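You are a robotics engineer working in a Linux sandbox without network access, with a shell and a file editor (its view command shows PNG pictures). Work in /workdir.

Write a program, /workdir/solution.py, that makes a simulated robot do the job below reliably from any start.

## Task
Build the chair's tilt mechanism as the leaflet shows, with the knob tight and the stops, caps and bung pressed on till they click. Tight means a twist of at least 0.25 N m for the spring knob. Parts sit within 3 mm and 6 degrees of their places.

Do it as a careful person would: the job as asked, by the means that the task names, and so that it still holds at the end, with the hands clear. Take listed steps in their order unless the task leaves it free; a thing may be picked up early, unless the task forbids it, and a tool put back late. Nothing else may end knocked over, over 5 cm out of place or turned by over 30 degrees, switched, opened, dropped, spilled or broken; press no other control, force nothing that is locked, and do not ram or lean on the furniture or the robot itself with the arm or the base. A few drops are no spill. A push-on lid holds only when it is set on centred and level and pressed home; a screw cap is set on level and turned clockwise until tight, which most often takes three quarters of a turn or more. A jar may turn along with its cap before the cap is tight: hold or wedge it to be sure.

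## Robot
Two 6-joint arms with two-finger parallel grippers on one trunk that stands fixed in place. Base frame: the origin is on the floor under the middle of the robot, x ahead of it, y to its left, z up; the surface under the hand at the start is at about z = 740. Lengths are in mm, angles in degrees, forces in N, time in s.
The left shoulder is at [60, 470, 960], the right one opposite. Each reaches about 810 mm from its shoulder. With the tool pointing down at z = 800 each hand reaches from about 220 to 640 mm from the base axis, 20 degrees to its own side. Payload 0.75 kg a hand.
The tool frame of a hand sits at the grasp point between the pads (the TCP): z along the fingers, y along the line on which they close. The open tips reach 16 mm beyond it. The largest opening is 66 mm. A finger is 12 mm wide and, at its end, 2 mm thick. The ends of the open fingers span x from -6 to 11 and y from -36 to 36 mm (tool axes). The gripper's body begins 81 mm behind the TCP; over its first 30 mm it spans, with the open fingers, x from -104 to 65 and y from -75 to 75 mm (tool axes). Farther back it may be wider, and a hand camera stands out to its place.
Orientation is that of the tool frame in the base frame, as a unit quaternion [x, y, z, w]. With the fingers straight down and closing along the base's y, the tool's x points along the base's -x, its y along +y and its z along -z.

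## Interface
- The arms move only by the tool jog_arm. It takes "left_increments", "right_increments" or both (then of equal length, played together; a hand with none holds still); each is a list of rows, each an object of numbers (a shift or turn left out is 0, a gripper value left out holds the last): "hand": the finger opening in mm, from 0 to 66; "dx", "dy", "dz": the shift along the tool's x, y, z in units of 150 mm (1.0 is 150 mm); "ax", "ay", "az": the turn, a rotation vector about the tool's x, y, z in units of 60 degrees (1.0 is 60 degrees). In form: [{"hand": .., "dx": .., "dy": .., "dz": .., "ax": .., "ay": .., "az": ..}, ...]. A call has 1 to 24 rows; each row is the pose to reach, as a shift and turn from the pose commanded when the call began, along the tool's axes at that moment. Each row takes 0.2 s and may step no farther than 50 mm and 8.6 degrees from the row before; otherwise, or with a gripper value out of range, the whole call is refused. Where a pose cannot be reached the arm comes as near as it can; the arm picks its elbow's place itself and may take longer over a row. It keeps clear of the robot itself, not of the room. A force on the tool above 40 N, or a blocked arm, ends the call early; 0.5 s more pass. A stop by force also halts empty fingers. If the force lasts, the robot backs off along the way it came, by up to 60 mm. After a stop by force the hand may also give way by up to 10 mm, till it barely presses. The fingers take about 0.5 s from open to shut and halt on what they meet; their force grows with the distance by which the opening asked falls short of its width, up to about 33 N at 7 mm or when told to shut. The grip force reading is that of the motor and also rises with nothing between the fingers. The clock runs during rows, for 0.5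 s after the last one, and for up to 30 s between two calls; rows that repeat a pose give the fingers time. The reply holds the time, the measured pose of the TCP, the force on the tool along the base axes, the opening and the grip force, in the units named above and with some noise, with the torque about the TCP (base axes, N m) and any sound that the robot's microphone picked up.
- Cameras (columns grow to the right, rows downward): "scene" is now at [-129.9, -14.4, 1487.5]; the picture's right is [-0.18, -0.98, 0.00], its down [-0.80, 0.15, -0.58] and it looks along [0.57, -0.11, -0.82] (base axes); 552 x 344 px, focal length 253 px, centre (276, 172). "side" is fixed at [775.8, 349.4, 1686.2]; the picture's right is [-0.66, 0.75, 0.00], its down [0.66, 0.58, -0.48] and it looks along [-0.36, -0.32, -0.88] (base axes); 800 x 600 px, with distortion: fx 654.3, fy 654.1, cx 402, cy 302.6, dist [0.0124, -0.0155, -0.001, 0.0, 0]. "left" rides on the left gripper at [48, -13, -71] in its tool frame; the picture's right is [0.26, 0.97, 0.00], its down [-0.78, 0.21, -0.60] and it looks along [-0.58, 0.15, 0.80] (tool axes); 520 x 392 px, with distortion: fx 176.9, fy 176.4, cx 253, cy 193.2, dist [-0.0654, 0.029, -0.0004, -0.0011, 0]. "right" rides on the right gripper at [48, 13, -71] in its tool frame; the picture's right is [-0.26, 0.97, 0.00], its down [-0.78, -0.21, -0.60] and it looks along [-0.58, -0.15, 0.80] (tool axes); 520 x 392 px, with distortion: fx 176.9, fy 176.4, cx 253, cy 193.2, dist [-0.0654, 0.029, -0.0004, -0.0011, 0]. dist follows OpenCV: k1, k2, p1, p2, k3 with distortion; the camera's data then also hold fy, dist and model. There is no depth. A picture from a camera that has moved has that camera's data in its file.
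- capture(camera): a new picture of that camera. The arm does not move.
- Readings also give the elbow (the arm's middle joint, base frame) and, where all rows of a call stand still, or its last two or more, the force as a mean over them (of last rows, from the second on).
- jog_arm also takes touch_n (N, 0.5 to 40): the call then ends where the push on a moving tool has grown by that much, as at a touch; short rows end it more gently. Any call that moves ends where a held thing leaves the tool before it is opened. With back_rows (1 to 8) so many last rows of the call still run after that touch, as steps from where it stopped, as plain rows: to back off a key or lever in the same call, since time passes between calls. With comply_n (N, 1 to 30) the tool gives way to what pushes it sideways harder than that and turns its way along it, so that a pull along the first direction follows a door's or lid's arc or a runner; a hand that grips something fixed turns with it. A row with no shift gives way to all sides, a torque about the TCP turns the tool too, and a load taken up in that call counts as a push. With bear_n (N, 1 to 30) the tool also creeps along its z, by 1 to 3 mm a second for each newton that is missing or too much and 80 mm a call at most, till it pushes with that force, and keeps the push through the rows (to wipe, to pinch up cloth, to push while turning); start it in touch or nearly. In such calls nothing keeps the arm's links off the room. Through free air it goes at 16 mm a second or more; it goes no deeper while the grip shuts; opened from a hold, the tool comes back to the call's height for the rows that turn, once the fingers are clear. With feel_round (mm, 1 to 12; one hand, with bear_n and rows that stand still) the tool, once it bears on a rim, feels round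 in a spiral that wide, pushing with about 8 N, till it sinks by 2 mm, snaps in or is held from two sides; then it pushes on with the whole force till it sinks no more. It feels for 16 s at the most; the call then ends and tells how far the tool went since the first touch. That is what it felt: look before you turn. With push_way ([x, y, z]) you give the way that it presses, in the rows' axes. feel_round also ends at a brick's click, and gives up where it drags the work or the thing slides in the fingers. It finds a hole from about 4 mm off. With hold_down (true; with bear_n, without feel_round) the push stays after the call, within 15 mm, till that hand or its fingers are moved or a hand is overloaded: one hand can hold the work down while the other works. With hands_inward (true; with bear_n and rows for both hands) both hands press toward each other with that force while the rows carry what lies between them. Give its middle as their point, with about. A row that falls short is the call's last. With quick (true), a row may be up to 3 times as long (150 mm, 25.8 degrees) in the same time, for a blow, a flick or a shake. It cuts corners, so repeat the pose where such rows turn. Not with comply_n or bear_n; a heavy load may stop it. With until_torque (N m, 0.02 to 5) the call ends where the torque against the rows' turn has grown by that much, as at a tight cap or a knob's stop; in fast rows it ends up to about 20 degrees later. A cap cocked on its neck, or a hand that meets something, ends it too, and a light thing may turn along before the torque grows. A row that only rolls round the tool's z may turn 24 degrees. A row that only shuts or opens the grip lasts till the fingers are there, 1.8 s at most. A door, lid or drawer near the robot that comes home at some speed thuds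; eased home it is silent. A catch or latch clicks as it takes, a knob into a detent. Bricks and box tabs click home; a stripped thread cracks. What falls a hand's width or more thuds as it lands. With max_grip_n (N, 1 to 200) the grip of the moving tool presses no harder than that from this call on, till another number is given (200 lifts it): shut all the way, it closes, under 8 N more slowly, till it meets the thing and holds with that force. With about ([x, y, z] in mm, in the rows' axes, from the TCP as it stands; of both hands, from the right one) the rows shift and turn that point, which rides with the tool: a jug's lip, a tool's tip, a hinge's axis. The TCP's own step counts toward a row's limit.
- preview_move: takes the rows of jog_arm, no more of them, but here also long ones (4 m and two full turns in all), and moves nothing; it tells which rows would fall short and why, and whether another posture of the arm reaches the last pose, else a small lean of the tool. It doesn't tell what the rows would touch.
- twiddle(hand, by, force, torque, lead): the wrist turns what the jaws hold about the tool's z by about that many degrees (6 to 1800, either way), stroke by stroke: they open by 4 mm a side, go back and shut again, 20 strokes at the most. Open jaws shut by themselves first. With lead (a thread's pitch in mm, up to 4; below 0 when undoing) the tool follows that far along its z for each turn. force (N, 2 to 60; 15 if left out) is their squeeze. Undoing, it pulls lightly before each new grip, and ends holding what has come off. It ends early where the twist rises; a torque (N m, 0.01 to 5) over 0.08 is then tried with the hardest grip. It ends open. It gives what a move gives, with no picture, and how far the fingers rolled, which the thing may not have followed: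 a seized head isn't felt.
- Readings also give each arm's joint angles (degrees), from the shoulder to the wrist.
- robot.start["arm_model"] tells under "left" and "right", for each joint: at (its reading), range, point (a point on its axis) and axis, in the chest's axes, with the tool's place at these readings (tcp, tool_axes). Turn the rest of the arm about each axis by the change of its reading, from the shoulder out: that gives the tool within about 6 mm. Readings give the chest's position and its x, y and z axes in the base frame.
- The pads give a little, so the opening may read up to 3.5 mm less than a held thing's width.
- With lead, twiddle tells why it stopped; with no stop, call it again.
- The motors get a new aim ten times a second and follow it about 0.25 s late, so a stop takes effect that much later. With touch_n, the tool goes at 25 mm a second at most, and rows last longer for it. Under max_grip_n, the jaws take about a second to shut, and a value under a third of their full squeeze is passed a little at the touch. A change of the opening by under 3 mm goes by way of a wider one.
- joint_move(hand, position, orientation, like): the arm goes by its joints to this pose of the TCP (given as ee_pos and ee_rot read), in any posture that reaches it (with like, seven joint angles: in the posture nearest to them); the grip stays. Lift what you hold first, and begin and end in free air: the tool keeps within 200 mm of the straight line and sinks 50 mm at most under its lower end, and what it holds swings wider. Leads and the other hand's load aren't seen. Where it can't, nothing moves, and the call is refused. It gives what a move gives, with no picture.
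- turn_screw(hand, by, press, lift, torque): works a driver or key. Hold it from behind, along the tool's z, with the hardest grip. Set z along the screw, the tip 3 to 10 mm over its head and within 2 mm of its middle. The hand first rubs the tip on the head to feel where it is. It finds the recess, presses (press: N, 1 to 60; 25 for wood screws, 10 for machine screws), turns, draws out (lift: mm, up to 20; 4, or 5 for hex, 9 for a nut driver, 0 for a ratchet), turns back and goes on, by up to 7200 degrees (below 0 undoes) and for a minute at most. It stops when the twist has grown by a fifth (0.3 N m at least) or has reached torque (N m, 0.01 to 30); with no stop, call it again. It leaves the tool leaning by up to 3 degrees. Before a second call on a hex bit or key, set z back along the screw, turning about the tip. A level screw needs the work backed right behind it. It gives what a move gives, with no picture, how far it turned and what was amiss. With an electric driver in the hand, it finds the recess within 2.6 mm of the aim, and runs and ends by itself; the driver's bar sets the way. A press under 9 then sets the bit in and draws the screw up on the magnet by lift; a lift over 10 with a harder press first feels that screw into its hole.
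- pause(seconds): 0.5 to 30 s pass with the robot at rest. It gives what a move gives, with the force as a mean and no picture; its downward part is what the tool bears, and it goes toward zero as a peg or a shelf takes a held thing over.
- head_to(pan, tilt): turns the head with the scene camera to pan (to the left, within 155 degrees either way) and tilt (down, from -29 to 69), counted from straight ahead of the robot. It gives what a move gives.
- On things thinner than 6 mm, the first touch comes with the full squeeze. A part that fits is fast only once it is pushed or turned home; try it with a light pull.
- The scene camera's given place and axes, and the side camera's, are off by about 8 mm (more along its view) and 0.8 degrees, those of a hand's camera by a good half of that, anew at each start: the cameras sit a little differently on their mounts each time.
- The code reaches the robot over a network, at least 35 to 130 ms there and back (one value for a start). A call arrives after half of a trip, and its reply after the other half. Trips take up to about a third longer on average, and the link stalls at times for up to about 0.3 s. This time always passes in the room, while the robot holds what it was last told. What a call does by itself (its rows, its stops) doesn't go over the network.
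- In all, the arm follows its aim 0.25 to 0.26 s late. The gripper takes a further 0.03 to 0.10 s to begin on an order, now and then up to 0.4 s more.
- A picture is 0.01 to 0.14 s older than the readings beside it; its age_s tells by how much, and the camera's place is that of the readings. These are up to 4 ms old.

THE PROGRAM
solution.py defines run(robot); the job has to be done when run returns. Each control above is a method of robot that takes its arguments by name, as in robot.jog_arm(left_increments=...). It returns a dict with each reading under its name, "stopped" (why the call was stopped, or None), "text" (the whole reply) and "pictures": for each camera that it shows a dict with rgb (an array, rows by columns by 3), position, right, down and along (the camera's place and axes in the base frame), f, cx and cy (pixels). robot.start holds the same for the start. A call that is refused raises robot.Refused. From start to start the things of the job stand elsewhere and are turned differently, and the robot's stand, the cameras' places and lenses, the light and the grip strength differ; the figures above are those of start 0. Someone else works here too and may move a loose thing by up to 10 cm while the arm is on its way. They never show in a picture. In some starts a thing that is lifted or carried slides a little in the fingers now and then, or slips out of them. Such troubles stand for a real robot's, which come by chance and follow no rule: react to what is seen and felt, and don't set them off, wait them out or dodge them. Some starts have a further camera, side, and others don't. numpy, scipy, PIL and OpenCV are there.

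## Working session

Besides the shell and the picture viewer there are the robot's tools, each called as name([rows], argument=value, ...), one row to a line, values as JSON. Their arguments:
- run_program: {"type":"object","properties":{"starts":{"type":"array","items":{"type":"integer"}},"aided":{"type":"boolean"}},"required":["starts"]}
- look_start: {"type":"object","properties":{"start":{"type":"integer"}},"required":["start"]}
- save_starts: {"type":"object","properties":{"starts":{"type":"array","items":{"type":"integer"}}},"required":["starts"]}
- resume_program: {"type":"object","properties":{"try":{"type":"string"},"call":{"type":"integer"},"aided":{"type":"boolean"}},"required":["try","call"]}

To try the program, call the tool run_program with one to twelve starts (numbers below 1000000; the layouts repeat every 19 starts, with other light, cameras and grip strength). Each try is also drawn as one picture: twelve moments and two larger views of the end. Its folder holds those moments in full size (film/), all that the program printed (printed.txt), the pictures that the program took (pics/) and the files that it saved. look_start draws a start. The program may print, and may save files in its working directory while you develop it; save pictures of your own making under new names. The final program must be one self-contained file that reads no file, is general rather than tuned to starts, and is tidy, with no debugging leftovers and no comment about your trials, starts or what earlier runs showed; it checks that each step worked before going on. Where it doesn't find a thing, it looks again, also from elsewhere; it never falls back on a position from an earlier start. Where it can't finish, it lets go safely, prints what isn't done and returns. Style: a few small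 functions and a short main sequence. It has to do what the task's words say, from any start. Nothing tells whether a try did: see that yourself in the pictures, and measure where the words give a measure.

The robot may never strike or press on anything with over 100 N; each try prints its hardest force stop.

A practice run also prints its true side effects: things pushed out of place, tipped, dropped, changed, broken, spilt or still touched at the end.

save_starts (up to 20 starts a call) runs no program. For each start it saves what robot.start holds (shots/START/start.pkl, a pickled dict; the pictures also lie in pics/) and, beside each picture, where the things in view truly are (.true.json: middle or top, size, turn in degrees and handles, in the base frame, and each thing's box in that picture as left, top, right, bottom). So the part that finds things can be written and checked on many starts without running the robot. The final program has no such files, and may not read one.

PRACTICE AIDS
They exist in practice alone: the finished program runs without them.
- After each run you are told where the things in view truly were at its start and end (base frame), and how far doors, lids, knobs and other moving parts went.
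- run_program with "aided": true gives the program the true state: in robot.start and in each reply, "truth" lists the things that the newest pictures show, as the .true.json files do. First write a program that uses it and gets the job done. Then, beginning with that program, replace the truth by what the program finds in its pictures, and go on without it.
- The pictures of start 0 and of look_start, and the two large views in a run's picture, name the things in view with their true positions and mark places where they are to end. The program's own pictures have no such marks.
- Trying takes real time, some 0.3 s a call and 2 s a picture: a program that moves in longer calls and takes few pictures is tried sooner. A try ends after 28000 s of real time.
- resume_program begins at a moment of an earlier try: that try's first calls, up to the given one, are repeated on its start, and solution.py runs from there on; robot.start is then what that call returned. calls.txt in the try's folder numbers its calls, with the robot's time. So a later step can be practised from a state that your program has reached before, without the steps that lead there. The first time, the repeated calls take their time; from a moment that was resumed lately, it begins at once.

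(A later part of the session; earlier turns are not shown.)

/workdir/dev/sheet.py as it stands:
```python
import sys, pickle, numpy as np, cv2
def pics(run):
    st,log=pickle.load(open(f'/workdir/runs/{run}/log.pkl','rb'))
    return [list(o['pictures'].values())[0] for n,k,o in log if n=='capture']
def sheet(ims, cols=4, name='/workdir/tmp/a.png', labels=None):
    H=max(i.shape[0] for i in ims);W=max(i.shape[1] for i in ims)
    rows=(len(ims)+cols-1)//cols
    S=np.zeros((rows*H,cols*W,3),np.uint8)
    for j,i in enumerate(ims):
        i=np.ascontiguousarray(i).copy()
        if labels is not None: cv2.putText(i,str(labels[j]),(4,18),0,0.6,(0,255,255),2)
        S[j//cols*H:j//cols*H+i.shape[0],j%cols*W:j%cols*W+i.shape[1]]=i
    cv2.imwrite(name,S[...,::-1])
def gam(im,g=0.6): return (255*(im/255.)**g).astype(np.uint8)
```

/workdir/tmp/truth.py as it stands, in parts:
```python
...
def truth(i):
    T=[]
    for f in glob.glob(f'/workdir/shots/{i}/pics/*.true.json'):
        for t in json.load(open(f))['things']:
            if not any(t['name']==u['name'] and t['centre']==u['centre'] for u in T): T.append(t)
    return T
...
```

```bash
cd /workdir; cat lib/x7.py lib/x9.py lib/x13.py lib/x14.py
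```

```text
from aid import *
from hands import *


def fresh(bench):
    robot = bench.arms[0].robot
    robot.capture(camera='side')
    return robot.seen


def report(bench, name):
    truth = bench.arms[0].robot.seen
    p = thing(truth, 'cheek plate')
    P = flat(*p['centre'][:2], p['yaw'])
    for t in truth:
        if NAMES.get(t['name']) == name:
            say('TRUE', name, apply(inv(P), t['centre']), t['yaw'] - p['yaw'], t['tilt'], t['foot_top_z'], 'plate', p['centre'], p['yaw'])


def step(bench, name, seat):
    kind, goal = KINDS[name], bench.plate @ seat
    side = np.sign(goal[1, 2])
    part = min([p for p in bench.loose if p.name == name and (name != 'bush' or p.place[1, 3] * side > 0)], key=lambda p: abs(p.place[1, 3]))
    arm = bench.arms[int(part.place[1, 3] < -60)]
    other = bench.arms[1 - bench.arms.index(arm)]
    if abs(other.true()[1, 3]) < 300: park(other)
    stage = 54 if name == 'pin' else 0
    B = [GROUND] + bench.bodies(part)
    cost, G, goal = plan_move(arm, part, goal @ pose(stage * Z), kind.entry + 12 - stage, B, B, [0] if name == 'knob' else None)
    seat = inv(bench.plate) @ goal @ pose(-stage * Z)
    say('=====', name, arm.hand, cost, to_vector(G))
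    hold = take(bench, arm, part, G)
    offer(hold, seat)
    e = kind.entry
    if name == 'knob':
        hold.advance(seat, [e, e - 2.5, e - 5])
        checkpoint(arm.robot, dict(bench=bench, hold=hold, seat=seat), 'knob on')
        for _ in range(3):
            arm.read(arm.robot.twiddle(hand=arm.hand, by=1080, force=15, torque=0.4, lead=1.5))
            hold.note('twiddle', seat)
            if arm.reply['stopped']: break
        arm.aim = arm.q + SAG
    else:
        if not hold.advance(seat, [e, e - 2.5, e - 5]):
            if 'snap' not in arm.reply['text']: hold.feel(seat)
        now = hold.offset(seat)[2]
        if 'snap' not in arm.reply['text'] and now < e - 3:
            outs = list(np.linspace(now, stage, int(abs(now - stage) / 9) + 2)[1:])
            if not hold.advance(seat, outs) and 'snap' not in arm.reply['text'] and hold.offset(seat)[2] > stage + 5:
                hold.press(seat, (4, 8))
                if hold.offset(seat)[2] > stage + 5: hold.advance(seat, [o for o in outs if o < hold.offset(seat)[2]])
        if name == 'pin':
            hold.sight(2)
            arm.relax()
            arm.grip(34)
            place = hold.place()
            arm.move(pose(place[:3, 2] * 52) @ arm.true(), within=1.2, step=10)
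            hold.held = inv(arm.true()) @ place
            hold.kind = Kind((0, 0, 132), 19, 5, 0, 0)
            arm.grip(0)
            say('regrip', arm.gap)
            hold.sight(2)
            if not hold.advance(seat, [50, 44, 38, 34, 28, 20, 12, 6, 0]) and hold.offset(seat)[2] > 5: hold.feel(seat)
        if 'snap' not in arm.reply['text'] and name not in ('rocker', 'seat', 'spring', 'washer'):
            hold.press(seat, (4, 7, 10, 13) if abs(goal[2, 2]) < 0.5 else (5, 10, 15, 20, 25))
    hold.sight(2)
    hold.note('seen', seat)
    hold.let_go()
    bench.fitted.append(Part(name, seat))
    view = arm.look()
    noted(arm, view, [(name, bench.plate @ seat), ('plate', bench.plate)] + [(p.name, bench.plate @ p.place) for p in bench.fitted[:-1]])
    report(bench, name)


def run(robot):
    robot = Tap(robot)
    try:
        S = restore(robot)
        if 'bench' not in S:
            S = dict(bench=Bench(S['arms'], S['plate']))
            S['bench'].loose = from_truth(fresh(S['bench']))
            say([p.name for p in S['bench'].loose])
        bench = S['bench']
        for name, seat in STEPS[len(bench.fitted):UPTO]:
            step(bench, name, seat)
            checkpoint(robot, dict(bench=bench), name)
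    finally:
        robot.save()

UPTO = 7
from x7 import *

RODS = {'pin': (54, 132), 'lever': (32, 90)}


def step(bench, name, seat):
    kind, goal = KINDS[name], bench.plate @ seat
    side = np.sign(goal[1, 2])
    part = min([p for p in bench.loose if p.name == name and (name != 'bush' or p.place[1, 3] * side > 0)], key=lambda p: abs(p.place[1, 3]))
    arm = bench.arms[int(part.place[1, 3] < -60)]
    other = bench.other(arm)
    stage, second = RODS.get(name, (0, 0))
    B = [GROUND] + bench.bodies(part)
    cost, G, goal = plan_move(arm, part, goal @ pose(stage * Z), kind.entry + 12 - stage, B, B, [0] if name == 'knob' else None)
    seat = inv(bench.plate) @ goal @ pose(-stage * Z)
    if name == 'knob':
        G = G @ pose(3.3 * X)
        sense = np.sign(arm.chain.axes[5] @ arm.chain.tool[:3, 2])
        q6 = arm.posture(goal @ G)[5]
        seat = seat @ pose(R=turn(Z, sense * q6 + 140))
        say('J6', q6, sense, arm.chain.range[5], arm.posture(bench.plate @ seat @ G))
    say('=====', name, arm.hand, cost, to_vector(G))
    level = abs(goal[2, 2]) < 0.5
    if level and getattr(bench, 'braced', None) is not other:
        if getattr(bench, 'braced', None) is arm: unbrace(arm)
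        if name.endswith('cap') or name == 'pin':
            bench.backing[0].back_up(bench.backing[1])
        else:
            if abs(arm.true()[1, 3]) < 300: park(arm)
            brace(bench, other, [(-62 * other.side, y, 4) for y in ((18, 25, 40) if seat[1, 3] > -30 else (-35, -88))], [goal @ G])
            bench.braced = other
    if not level:
        if getattr(bench, 'braced', None) is not None: unbrace(bench.braced)
        bench.braced = None
        if abs(other.true()[1, 3]) < 300: park(other)
    hold = take(bench, arm, part, G)
    offer(hold, seat)
    e = kind.entry
    if name == 'knob':
        hold.line_up(seat, e + 2.5, (0, 0))
        hold.drive(seat, e - 5, 4)
        checkpoint(arm.robot, dict(bench=bench, hold=hold, seat=seat), 'knob on')
        for _ in range(6):
            arm.jog(arm.subdivide([arm.aim, arm.aim + (0, 0, 0, 0, 0, 48 * sense)]))
            hold.note('roll', seat)
            say(arm.reply[arm.hand + '_ft_torque'], extra(arm.reply))
        arm.relax()
        hold.note('relaxed', seat)
        arm.push(3 * Z, arm.q)
        hold.note('pulled', seat)
        arm.relax()
        hold.note('relaxed', seat)
        checkpoint(arm.robot, dict(bench=bench, hold=hold, seat=seat), 'knob started')
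        for _ in range(3):
            arm.read(arm.robot.twiddle(hand=arm.hand, by=1080, force=15, torque=0.4, lead=1.5))
            hold.note('twiddle', seat)
            say(extra(arm.reply))
            arm.look()
            say(thing(arm.robot.seen, 'spring knob'))
            if arm.reply['stopped']: break
        arm.aim = arm.q + SAG
    else:
        if not hold.enter(seat, e): raise Trouble('no entry')
        hold.drive(seat, stage if stage else -3, 8 if stage or name in ('bush', 'seat', 'spring', 'washer') else 18)
        if stage:
            hold.sight(3)
            hold.shift_grip(second * Z)
            say('regrip', arm.gap)
            hold.sight(3)
            hold.drive(seat, -3, 8)
        arm.relax()
    hold.sight(3)
    hold.note('seen', seat)
    bench.fitted.append(Part(name, seat))
    if name == 'pin':
        bench.backing[0].let_go()
        bench.braced = None
    if stage or (name == 'bush' and side > 0):
        bench.backing = hold, seat
        return
    hold.let_go()
    if name.endswith('cap'):
        bench.backing[0].let_go()
        bench.braced = None
    view = arm.look()
    relock(bench, arm, view, 3)
    noted(arm, view, [(name, bench.plate @ seat), ('plate', bench.plate)] + [(p.name, bench.plate @ p.place) for p in bench.fitted[:-1]])
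    report(bench, name)


def run(robot):
    robot = Tap(robot)
    try:
        bench = restore(robot)['bench']
        if len(bench.fitted) == 13:
            bench.loose = [p for p in from_truth(fresh(bench)) if p.name in ('knob', 'bung')]
        for name, seat in STEPS[len(bench.fitted):UPTO]:
            step(bench, name, seat)
            checkpoint(robot, dict(bench=bench), name)
    finally:
        robot.save()

UPTO = 14
from x7 import *


def roll(arm, by, step=22, **options):
    n = int(abs(by) / step) + 1
    return arm.jog([arm.aim + np.r_[np.zeros(5), by * (k + 1) / n] for k in range(n)], **options)


def land(arm, T, within=1.0):
    q = arm.solve(T)
    back = arm.solve(pose(4 * Z) @ T, q) - q
    back = np.sign(back) * np.maximum(np.abs(back), (0.3, 0.5, 0.8, 0.3, 0.3, 0.3))
    for _ in range(4):
        arm.follow([q + back, q + back, q + back / 2, q], trust=0.85)
        miss = gap_between(T, arm.true())
        say('   land', miss, arm.q - q, arm.reply[arm.hand + '_ft_force'])
        if np.linalg.norm(miss[:3] * (1, 1, 0.5)) < within: break


def run(robot):
    robot = Tap(robot)
    try:
        S = restore(robot)
        bench, hold, seat = S['bench'], S['hold'], S['seat']
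        arm = hold.arm
        depth = hold.offset(seat)[2]
        for k in range(16):
            arm.grip(64)
            roll(arm, -150 - arm.q[5])
            view = arm.look()
            relock(bench, arm, view, 6, [(MODELS['knob'], bench.plate @ seat @ pose(depth * Z))])
            knob = bench.plate @ seat @ pose(depth * Z)
            noted(arm, view, [('knob', knob), ('plate', bench.plate)])
            say(thing(robot.seen, 'spring knob'), thing(robot.seen, 'cheek plate')['yaw'], thing(robot.seen, 'thrust washer'))
            land(arm, pose(apply(knob, 31 * Z), frame(-knob[:3, 2], arm.true()[:3, 0])))
            arm.grip(0)
            for j in range(3):
                before = arm.q[5]
                ran = roll(arm, 100, 12, until_torque=0.45)
                depth -= (arm.q[5] - before) / 360 * 1.25
                say(k, j, round(arm.q[5] - before), arm.gap, apply(inv(knob), arm.true()[:3, 3]), arm.reply[arm.hand + '_ft_torque'][2], extra(arm.reply))
                if not ran: break
            if not ran: break
        checkpoint(robot, S, 'tight')
        arm.look()
        say(thing(robot.seen, 'spring knob'), thing(robot.seen, 'cheek plate')['yaw'], thing(robot.seen, 'thrust washer'))
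    finally:
        robot.save()
from survey import *


def run(robot):
    robot = Tap(robot)
    try:
        arms = [Arm(robot, h) for h in ('left', 'right')]
        plate, views = calibrate(robot, arms)
        robot.capture(camera='scene')
        t = thing(robot.seen, 'cheek plate')
        say('TRUE', t['centre'], t['yaw'])
        checkpoint(robot, dict(arms=arms, plate=plate), 'surveyed')
        pickle.dump((plate, [(v.rgb.astype(np.uint8), v.f, v.centre, v.dist, v.place, [T for _, T in v.veils], v.q) for v in views]), open('views.pkl', 'wb'))
    finally:
        robot.save()
```

```bash
cd /workdir; cat lib/x5.py; cat show.py; cat tmp/o.py; cat tmp/det.py; cat tmp/truth.py; cat tmp/cal.py; ls tmp runs/039
```

```text
from skills import *


def note(arm, name, held, plate, seat, label):
    say('  ', label, to_vector(inv(plate @ seat) @ arm.true() @ held), 'call', arm.robot.n)


def release(arm, opening, back=45):
    arm.move(arm.true(), trust=0)
    arm.grip(opening)
    arm.move(arm.true() @ pose(-back * Z), step=10)


def enter(arm, name, held, plate, seat, depths, spin=False):
    for z in depths:
        arm.move(aligned(arm.true(), held, plate @ seat @ pose(z * Z), spin), trust=0.3 if z == depths[0] else 0)
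        at = to_vector(inv(plate @ seat) @ arm.true() @ held)
        say('    ', z, at, arm.reply[arm.hand + '_ft_force'], extra(arm.reply))
        if at[2] > z + 3.5: return False
    return True


def press(arm, name, held, plate, seat, forces, until='snap'):
    q, way = arm.q, -(plate @ seat)[:3, 2]
    for f in forces:
        arm.push(way * f, q, held[:3, 3])
        say('     press', f, to_vector(inv(plate @ seat) @ arm.true() @ held), arm.reply[arm.hand + '_ft_force'], extra(arm.reply))
        if until in arm.reply['text']: break
    arm.relax()


def fresh(S):
    robot = S['arms'][0].robot
    robot.capture(camera='side')
    S['truth'] = robot.seen


def relock(arm, plate, doubt=12):
    view = arm.look()
    seen, count, sd = lock_plate(arm, view, plate, doubt)
    t = thing(arm.robot.seen, 'cheek plate')
    P = arm.camera(view) @ seen
    say('   relock', to_vector(P), count, t and (t['centre'], t['yaw'], t['tilt']))
    return flat(*P[:2, 3], yaw_of(P))


def spin(arm, plate, by, heading):
    s = np.sign(by)
    def tool(plate, more=0, z=0):
        return grasp_pose(apply(plate, (0, -10, 12 + z)), yaw_of(plate) + heading - 54 * s + more, 0, 11)
    arm.travel(tool(plate, 0, 100), 36)
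    plate = relock(arm, plate)
    arm.move(tool(plate, 0, 45), within=1.5)
    arm.move(tool(plate), step=10)
    arm.grip(66)
    for more in np.linspace(0, by + 10 * s, 5)[1:]:
        arm.move(tool(plate, more), trust=0, step=10)
        arm.look()
        t = thing(arm.robot.seen, 'cheek plate')
        say('turn', more, gap_between(tool(plate, more), arm.true()), arm.reply[arm.hand + '_ft_torque'], arm.gap, extra(arm.reply), t and (t['centre'], t['yaw'], t['tilt']))
    plate = plate @ pose((0, -10, 0), turn(Z, by)) @ pose((0, 10, 0))
    arm.move(tool(plate), trust=0)
    arm.grip(36)
    arm.move(tool(plate, 0, 100))
    return relock(arm, plate, 18)


def shift(S):
    left, right = S['arms']
    plate = S['plate']
    T = grasp_pose(apply(plate, (38.2, -10, 12)), 180, 0, 11)
    right.travel(pose(70 * Z) @ T, 50)
    plate = relock(right, plate)
    T = grasp_pose(apply(plate, (38.2, -10, 12)), yaw_of(plate) - 90, 0, 11)
    right.move(T, 36, within=1.5, step=10)
    right.grip(0)
    right.jog([right.aim] * 2)
    say('gap', right.gap, right.reply['right_mean force'])
    held = inv(T) @ plate
    for _ in range(2):
        right.move(pose(2 * Z) @ flat(390, -45, -90) @ inv(held), step=10)
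    right.relax()
    plate = flat(*(right.true() @ held)[:2, 3], yaw_of(right.true() @ held))
    right.grip(36)
    right.move(pose(80 * Z) @ right.true())
    plate = relock(right, plate)
    plate = spin(right, plate, 110, 270)
    plate = spin(right, plate, -90 - yaw_of(plate), 270)
    S['plate'] = plate
    park(right)


def stops(S):
    left, right = S['arms']
    fresh(S)
    T = sorted([t for t in S['truth'] if t['name'] == 'tilt stop'], key=lambda t: -t['centre'][1])
    for k, (t, peg) in enumerate(zip(T[::-1], PEGS)):
        pitch = (20, 20, 38)[k]
        held = pick(left, 'stop', pose((*t['centre'][:2], t['foot_top_z'][0])), (0, 0, 8), (-80, -80, -100)[k], pitch, 11.5, (34, 34, 27)[k], (8, 8, .5, .3, .3, .01))
        seat = pose(np.add(peg, (0, 0, 4)))
        plate = S['plate']
        left.travel(aligned(pose(R=tool_axes((-80, -80, -50)[k], pitch)), held, plate @ seat @ pose(25 * Z)))
        held, plate = sight(left, 'stop', held, plate, S['placed'])
        left.move(aligned(left.true(), held, plate @ seat @ pose(12 * Z)), within=1.0, step=8)
        note(left, 'stop', held, plate, seat, 'before')
        if not enter(left, 'stop', held, plate, seat, (9.5, 7, 4.5, 2, 0)):
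            bear(left, -Z, 8, feel_round=4)
            note(left, 'stop', held, plate, seat, 'felt')
        if 'snap' not in left.reply['text']: press(left, 'stop', held, plate, seat, (6, 12, 18, 24))
        held, plate = sight(left, 'stop', held, plate, S['placed'])
        note(left, 'stop', held, plate, seat, 'seen')
        release(left, 30)
        S['placed'].append(('stop', seat))
        left.look()
        say(thing(left.robot.seen, 'tilt stop', apply(plate, peg)), apply(plate, peg))
        S['plate'] = plate


def rocker(S):
    left, right = S['arms']
    plate, placed = S['plate'], S['placed']
    t = thing(S['truth'], 'socket rocker')
    held = pick(left, 'rocker', flat(*t['centre'][:2], t['yaw'], 774) @ pose(-17 * Y), (0, -51, 26), t['yaw'], 20, 8, 56, (8, 8, 1.5, .5, .5, 5))
    seat = pose(PIVOT)
    left.travel(aligned(None, held, plate @ seat @ pose(95 * Z), True))
    held, plate = sight(left, 'rocker', held, plate, placed, True)
    left.move(aligned(None, held, plate @ seat @ pose(82 * Z), True), within=1.0)
    held, plate = sight(left, 'rocker', held, plate, placed, True)
    for z in (80, 77, 74, 71, 66, 55, 45, 35, 30, 25, 15, 5, 0, -3):
        left.move(aligned(None, held, plate @ seat @ pose(z * Z), True), trust=0.3 if z > 0 else 0)
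        at = to_vector(inv(plate @ seat) @ left.true() @ held)
        say(z, at, left.reply['left_ft_force'], extra(left.reply))
        if at[2] > z + 5: break
    held, plate = sight(left, 'rocker', held, plate, placed, True)
    note(left, 'rocker', held, plate, seat, 'seen')
    release(left, 56, 60)
    left.look()
    say(thing(left.robot.seen, 'socket rocker'), thing(left.robot.seen, 'cheek plate'))
    placed.append(('rocker', seat))


def run(robot):
    robot = Tap(robot)
    try:
        S = restore(robot)
        steps = [shift, stops, rocker]
        while S['stage'] < len(steps):
            steps[S['stage']](S)
            S['stage'] += 1
            checkpoint(robot, S, S['stage'])
    finally:
        robot.save()
import sys;sys.path.insert(0,'/workdir/lib');sys.path.append('/workdir/dev')
from dbg import *
from sheet import sheet
run=sys.argv[1];st,log,*base=pickle.load(open(f'/workdir/runs/{run}/log.pkl','rb'));log=[('',)]*(base[0] if base else 0)+log;notes=pickle.load(open(f'/workdir/runs/{run}/notes.pkl','rb'))
N={}
for n in notes: N[n[0]]=n
idx=[i for i,l in enumerate(log) if l[0]=='capture']
if len(sys.argv)<3: print([(i,log[i][1]['camera'][0]+('*' if i in N else '')) for i in idx]);sys.exit()
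sel=[int(a) for a in sys.argv[2].split(',')];z=int(sys.argv[3]) if len(sys.argv)>3 else 2
crop=[int(a) for a in sys.argv[4].split(',')] if len(sys.argv)>4 else (0,260,60,460)
ims=[]
for i in sel:
    v=View(list(log[i][2]['pictures'].values())[0]);im=cv2.resize((255*(v.rgb/255)**.7).astype(np.uint8),None,fx=z,fy=z,interpolation=cv2.INTER_CUBIC)
    if i in N:
        _,h,mount,gap,B=N[i];B=[(MODELS[n] if isinstance(n,str) else n,T) for n,T in B];F=[(FINGERS[s],inv(mount)@pose(Y*s*gap/2)) for s in(-1,1)]
        for k,b in enumerate(B):
            P=outline(v,b,F+B[:k]+B[k+1:],2,len(sys.argv)>5)[0]
            for p in v.pixels(apply(b[1],P)): cv2.circle(im,tuple(np.round(((p+.5)*z-.5)*16).astype(int)),11,[(0,255,0),(255,0,255),(0,255,255)][min(k,2)],-1,cv2.LINE_AA,4)
    ims.append(im[crop[0]*z:crop[1]*z,crop[2]*z:crop[3]*z])
sheet(ims,max(1,min(len(ims),1700//ims[0].shape[1])),labels=sel)
import sys,re
out=[];skip=len(sys.argv)>2
for l in open(f'/workdir/runs/{sys.argv[1]}/out.txt'):
    l=re.sub(r' +',' ',l.rstrip()).replace('[ ','[').replace(' ]',']').replace(' []','')
    m=re.match(r' (urge \S+ (\d+)|line up) \[(\S+) (\S+) (\S+) [^\]]*\] \[[^\]]*\](.*) #(\d+)',l)
    if m:
        t='%s(%.1f %.1f %.1f)%s'%('u'+m[2] if m[2] else 'L',float(m[3]),float(m[4]),float(m[5]),m[6])
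        if out and out[-1].startswith('  #') and (m[2] or out[-1].split()[-3].startswith('L')): out[-1]+=' '+t
        else: out.append('  #'+m[7]+' '+t)
    elif skip and re.match(r' (plate|refine|braced|gap)|grasp',l): pass
    else: out.append(re.sub(r'(\(\d+, \d+\)) \[.*',r'\1',l)[:260])
print('\n'.join(out))
from mos import *
from find import *
from truth import truth
from aid import NAMES
def one(i):
    plate,views,arms=load(i);T=truth(i)
    for v in views: v.veils=[(FINGERS[k],T_) for k,(_,T_) in zip((-1,1),v.veils)]+[RAIL]
    t1=time.time();table=Table(views);trays=table.trays;taken=[(MODELS['plate'],plate)]
    print('==',i,table.edge,end=' ')
    for name in ('rocker','lever','pin','seat','washer','bush','pin cap','lever cap','knob','spring','bung','stop'):
        t0=time.time();n={'bush':2,'stop':3}.get(name,1)
        F=detect(name,views,table,taken,name in HOMES,n+2);s=''
        for k,(sc,P) in enumerate(F):
            c=apply(P,middle(name));t=min((t for t in T if NAMES.get(t['name'])==name),key=lambda t:np.linalg.norm(c-t['centre']));d=c-t['centre']
            ok=np.linalg.norm(d[:2])<18
            if k<n: taken.append((MODELS[name],P))
            tilt=np.degrees(np.arccos(P[2,2]));bad=abs(min(tilt,180-tilt)-t['tilt'])>20 and name not in HOMES
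            if k<n: s+=' %s%.2f%s%s'%('' if ok else 'WRONG(%d %d)'%tuple(c[:2]),sc,' dz%d'%d[2] if abs(d[2])>7 else '','T' if bad else '')
            elif not ok: s+=' |%.2f'%sc;break
        print(name[:2]+name[-1]+s,end='; ')
    print(round(time.time()-t1),'s')
for i in sys.argv[1:]: one(int(i))
import json,glob
def truth(i):
    T=[]
    for f in glob.glob(f'/workdir/shots/{i}/pics/*.true.json'):
        for t in json.load(open(f))['things']:
            if not any(t['name']==u['name'] and t['centre']==u['centre'] for u in T): T.append(t)
    return T
if __name__=='__main__':
    A={i:truth(i) for i in range(19)}
    names=sorted({t['name'] for T in A.values() for t in T})
    for n in names:
        print(n)
        for i in range(19):
            print('  ',i,' | '.join(f"{[int(c) for c in t['centre']]} y{int(t['yaw'])} t{t['tilt']} z{[int(c) for c in t['foot_top_z']]}" for t in A[i] if t['name']==n))
from replay import *
import survey,dbg
from survey import *
from truth import truth
survey.say=print
def one(i):
    robot=Replay(RUNS[i]);arms=[Arm(robot,h) for h in('left','right')]
    print('=====',i)
    plate,views=calibrate(robot,arms)
    t=thing(truth(i),'cheek plate');print('miss',plate[:2,3]-t['centre'][:2],round(yaw_of(plate)-t['yaw'],1))
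    for v in views: v.maps={};v.rgb=v.rgb.astype(np.uint8)
    for a in arms: a.robot=a.reply=None
    pickle.dump((plate,views,arms),open(f'/workdir/tmp/views{i}.pkl','wb'))
for i in sys.argv[1:]: one(int(i))
tmp:
a.png
b.png
bias.py
bias2.py
c.png
c1.txt
c2.txt
cal.py
det.py
dry.py
fr.py
fr2.py
heard.py
jl.py
l2.py
l3.py
lead.pkl
lead.py
mos.py
o.py
o.sh
out.txt
prof.py
rect.py
replay.py
side0.png
side12.png
side18.png
side6.png
truth.py
v.py
views0.pkl
views1.pkl
views13.pkl
views14.pkl
views16.pkl
views17.pkl
views18.pkl
views2.pkl
views3.pkl
views4.pkl
views5.pkl
views6.pkl
views7.pkl
views8.pkl
views9.pklls: cannot access 'runs/039': No such file or directory
```

View /workdir/start0/pics/000_side.png

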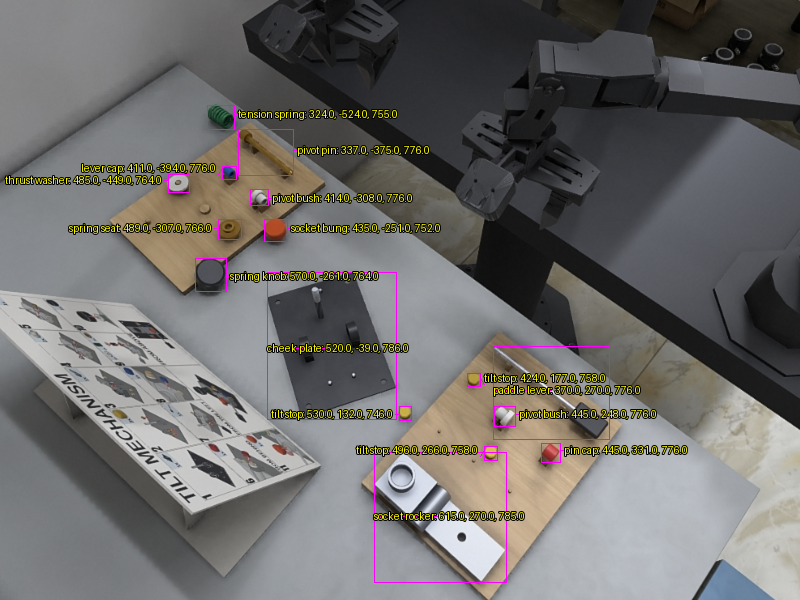

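```bash
cd /workdir/tmp; ls ../runs | tail -30; cat replay.py mos.py; python - <<'E'
from truth import truth
for i in range(19):
    T=truth(i);s=''
    for n,a in (('cheek plate','P'),('tilt stop','st'),('spring knob','kn'),('tension spring','sp'),('socket bung','bu'),('socket rocker','ro'),('pivot pin','pin'),('paddle lever','lev'),('spring seat','se'),('thrust washer','wa')):
        for t in T:
            if t['name']==n: s+=' %s(%d,%d,%d%s)'%(a,*t['centre'],' t%d'%t['tilt'] if t['tilt']>3 and a not in('pin','lev') else ' y%d'%t['yaw'] if a in('P','ro') else '')
    print(i,s)
print(sorted({t['name'] for i in range(19) for t in truth(i)}))
E
```

```text
024_start15
025_start15
026_start15
027_start15
028_start15
029_start15
030_start15
031_start15
032_start15
033_start15
034_start15
035_start15
036_start15
037_start15
038_start15
039_start0
039_start1
039_start2
039_start3
039_start4
039_start5
039_start6
039_start7
039_start8
039_start9
040_start13
040_start14
040_start16
040_start17
040_start18
import sys,glob;sys.path.insert(0,'/workdir/lib');sys.path.insert(0,'/workdir/tmp');sys.path.append('/workdir/dev')
import pickle
class Replay:
        s.start,s.log,s.base=pickle.load(open(path+'/log.pkl','rb'));s.k=0;s.Refused=KeyError
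    def __getattr__(s,name):
        def call(**k):
            n,_,out=s.log[s.k];s.k+=1
            assert n==name,(n,name,s.k)
            return out
        return call
RUNS={int(p.split('start')[1]):p for p in glob.glob('/workdir/runs/039_*')+glob.glob('/workdir/runs/040_*')}
from replay import *
from survey import *
from sheet import sheet
def load(i):
    plate,views,arms=pickle.load(open(f'/workdir/tmp/views{i}.pkl','rb'))
    for v in views: v.rgb=v.rgb.astype(np.float32)
    return plate,views,arms
def mosaic(views,z=TRAY,p=3):
    S=W=0
    for v in views:
        im,w=overhead(v,v.rgb,z);w=w**p;S=S+im*w[...,None];W=W+w
    return (S/(W[...,None]+1e-12)).astype(np.uint8)[::-1,::-1]
if __name__=='__main__':
    L=[int(a) for a in sys.argv[1:]]
    sheet([mosaic(load(i)[1]) for i in L],3,labels=L)
0  P(520,-39,786 y151) st(496,266,758) st(424,177,758) st(530,132,746) kn(570,-261,764 t23) sp(324,-524,755 t90) bu(435,-251,752) ro(615,270,785 y0) pin(337,-375,776) lev(370,270,776) se(489,-307,766) wa(485,-449,764)
1  P(461,63,786 y-142) st(620,164,746) st(634,540,746) st(513,365,758) kn(599,-260,768) sp(618,-191,774) bu(415,-420,752) ro(617,344,785 y-4) pin(350,-251,776) lev(373,360,776) se(505,-192,766) wa(493,-333,764)
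2  P(433,-100,786 y-81) st(432,386,746) st(589,-75,746) st(632,177,746) kn(563,-409,768) sp(552,-525,774) bu(315,-310,752) ro(565,220,785 y0) pin(320,-433,776) lev(320,220,776) se(470,-360,766) wa(470,-502,764)
3  P(442,25,786 y-61) st(427,348,758) st(518,199,746) st(474,180,746) kn(438,-146,762 t15) sp(571,-412,762) bu(582,-196,764) ro(547,388,785 y3) pin(324,-281,776) lev(302,376,776) se(473,-207,766) wa(474,-349,764)
4  P(362,-168,786 y84) st(436,120,746) st(479,425,749 t90) st(466,28,746) kn(523,-465,768) sp(538,-204,762) bu(531,-285,764) ro(517,269,785 y-3) pin(270,-383,776) lev(272,284,776) se(420,-310,766) wa(420,-452,764)
5  P(415,-112,786 y-86) st(410,510,746) st(400,234,758) st(521,100,746) kn(633,-354,756) sp(591,-208,762) bu(423,-490,752) ro(536,319,785 y3) pin(320,-333,776) lev(291,305,776) se(470,-260,766) wa(470,-402,764)
6  P(389,-43,786 y-179) st(503,115,746) st(568,118,746) st(591,31,746) kn(413,-465,756) sp(618,-351,762) bu(568,-454,752) ro(565,383,785 y11) pin(320,-333,776) lev(325,336,776) se(470,-260,766) wa(470,-402,764)
7  P(420,-124,786 y-97) st(457,126,746) st(554,160,746) st(271,191,746) kn(486,-464,756) sp(574,-145,762) bu(412,-449,752) ro(595,330,785 y-14) pin(320,-333,776) lev(357,390,776) se(470,-260,766) wa(470,-402,764)
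8  P(425,63,786 y-178) st(678,364,746) st(673,243,746) st(390,363,758) kn(439,-130,756) sp(356,-175,762) bu(620,-232,764) ro(589,337,785 y-1) pin(363,-323,776) lev(344,340,776) se(516,-258,766) wa(509,-400,764)
9  P(532,-7,786 y67) st(711,256,746) st(462,215,758) st(341,-113,746) kn(404,-224,756) sp(693,-394,755 t90) bu(613,-285,764) ro(607,258,785 y-5) pin(370,-383,776) lev(363,280,776) se(520,-310,766) wa(520,-452,764)
10  P(416,-83,786 y106) st(340,96,746) st(592,180,746) st(298,173,746) kn(371,-467,756) sp(342,-231,774) bu(583,-82,752) ro(534,342,785 y0) pin(320,-332,776) lev(289,343,776) se(470,-260,766) wa(470,-402,764)
11  P(508,-51,786 y-105) st(411,119,746) st(465,203,758) st(482,129,746) kn(574,-238,756) sp(348,-161,762) bu(674,-365,752) ro(603,284,785 y1) pin(370,-383,776) lev(358,279,776) se(520,-310,766) wa(520,-452,764)
12  P(379,-93,786 y-86) st(440,113,746) st(306,308,758) st(548,-110,746) kn(590,-366,756) sp(455,-518,762) bu(317,-235,752) ro(519,291,785 y-1) pin(270,-383,776) lev(274,293,776) se(420,-310,766) wa(420,-452,764)
13  P(516,-8,786 y1) st(362,333,758) st(330,497,746) st(332,-22,746) kn(473,-475,756) sp(375,-180,762) bu(350,-85,752) ro(559,299,785 y-3) pin(320,-332,776) lev(315,312,776) se(470,-260,766) wa(470,-402,764)
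14  P(413,-197,786 y0) st(488,374,749 t90) st(281,76,746) st(433,64,746) kn(572,-442,768) sp(411,-530,774) bu(592,-348,764) ro(565,220,785 y0) pin(320,-433,776) lev(320,221,776) se(470,-360,766) wa(470,-502,764)
15  P(410,-15,786 y-90) st(341,334,758) st(429,98,746) st(361,174,746) kn(312,-188,756) sp(585,-368,762) bu(497,-452,752) ro(549,329,785 y-1) pin(270,-333,776) lev(304,334,776) se(420,-260,766) wa(420,-402,764)
16  P(426,-62,786 y178) st(292,45,746) st(570,-23,746) st(577,-137,746) kn(591,-462,766 t29) sp(524,-528,762) bu(585,-329,764) ro(558,242,785 y-9) pin(305,-372,776) lev(316,279,776) se(456,-303,766) wa(453,-445,764)
17  P(476,-82,786 y90) st(410,471,746) st(656,347,746) st(596,190,749 t90) kn(657,-347,756) sp(440,-192,762) bu(388,-462,756 t63) ro(565,320,785 y0) pin(320,-333,776) lev(320,320,776) se(470,-260,766) wa(470,-402,764)
18  P(514,-40,786 y171) st(373,34,746) st(419,113,758) st(671,223,746) kn(309,-298,763 t19) sp(533,-203,762) bu(466,-585,752) ro(565,220,785 y0) pin(311,-425,776) lev(320,220,776) se(450,-333,766) wa(469,-474,764)
['cheek plate', 'lever cap', 'paddle lever', 'pin cap', 'pivot bush', 'pivot pin', 'socket bung', 'socket rocker', 'spring knob', 'spring seat', 'tension spring', 'thrust washer', 'tilt stop']
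```

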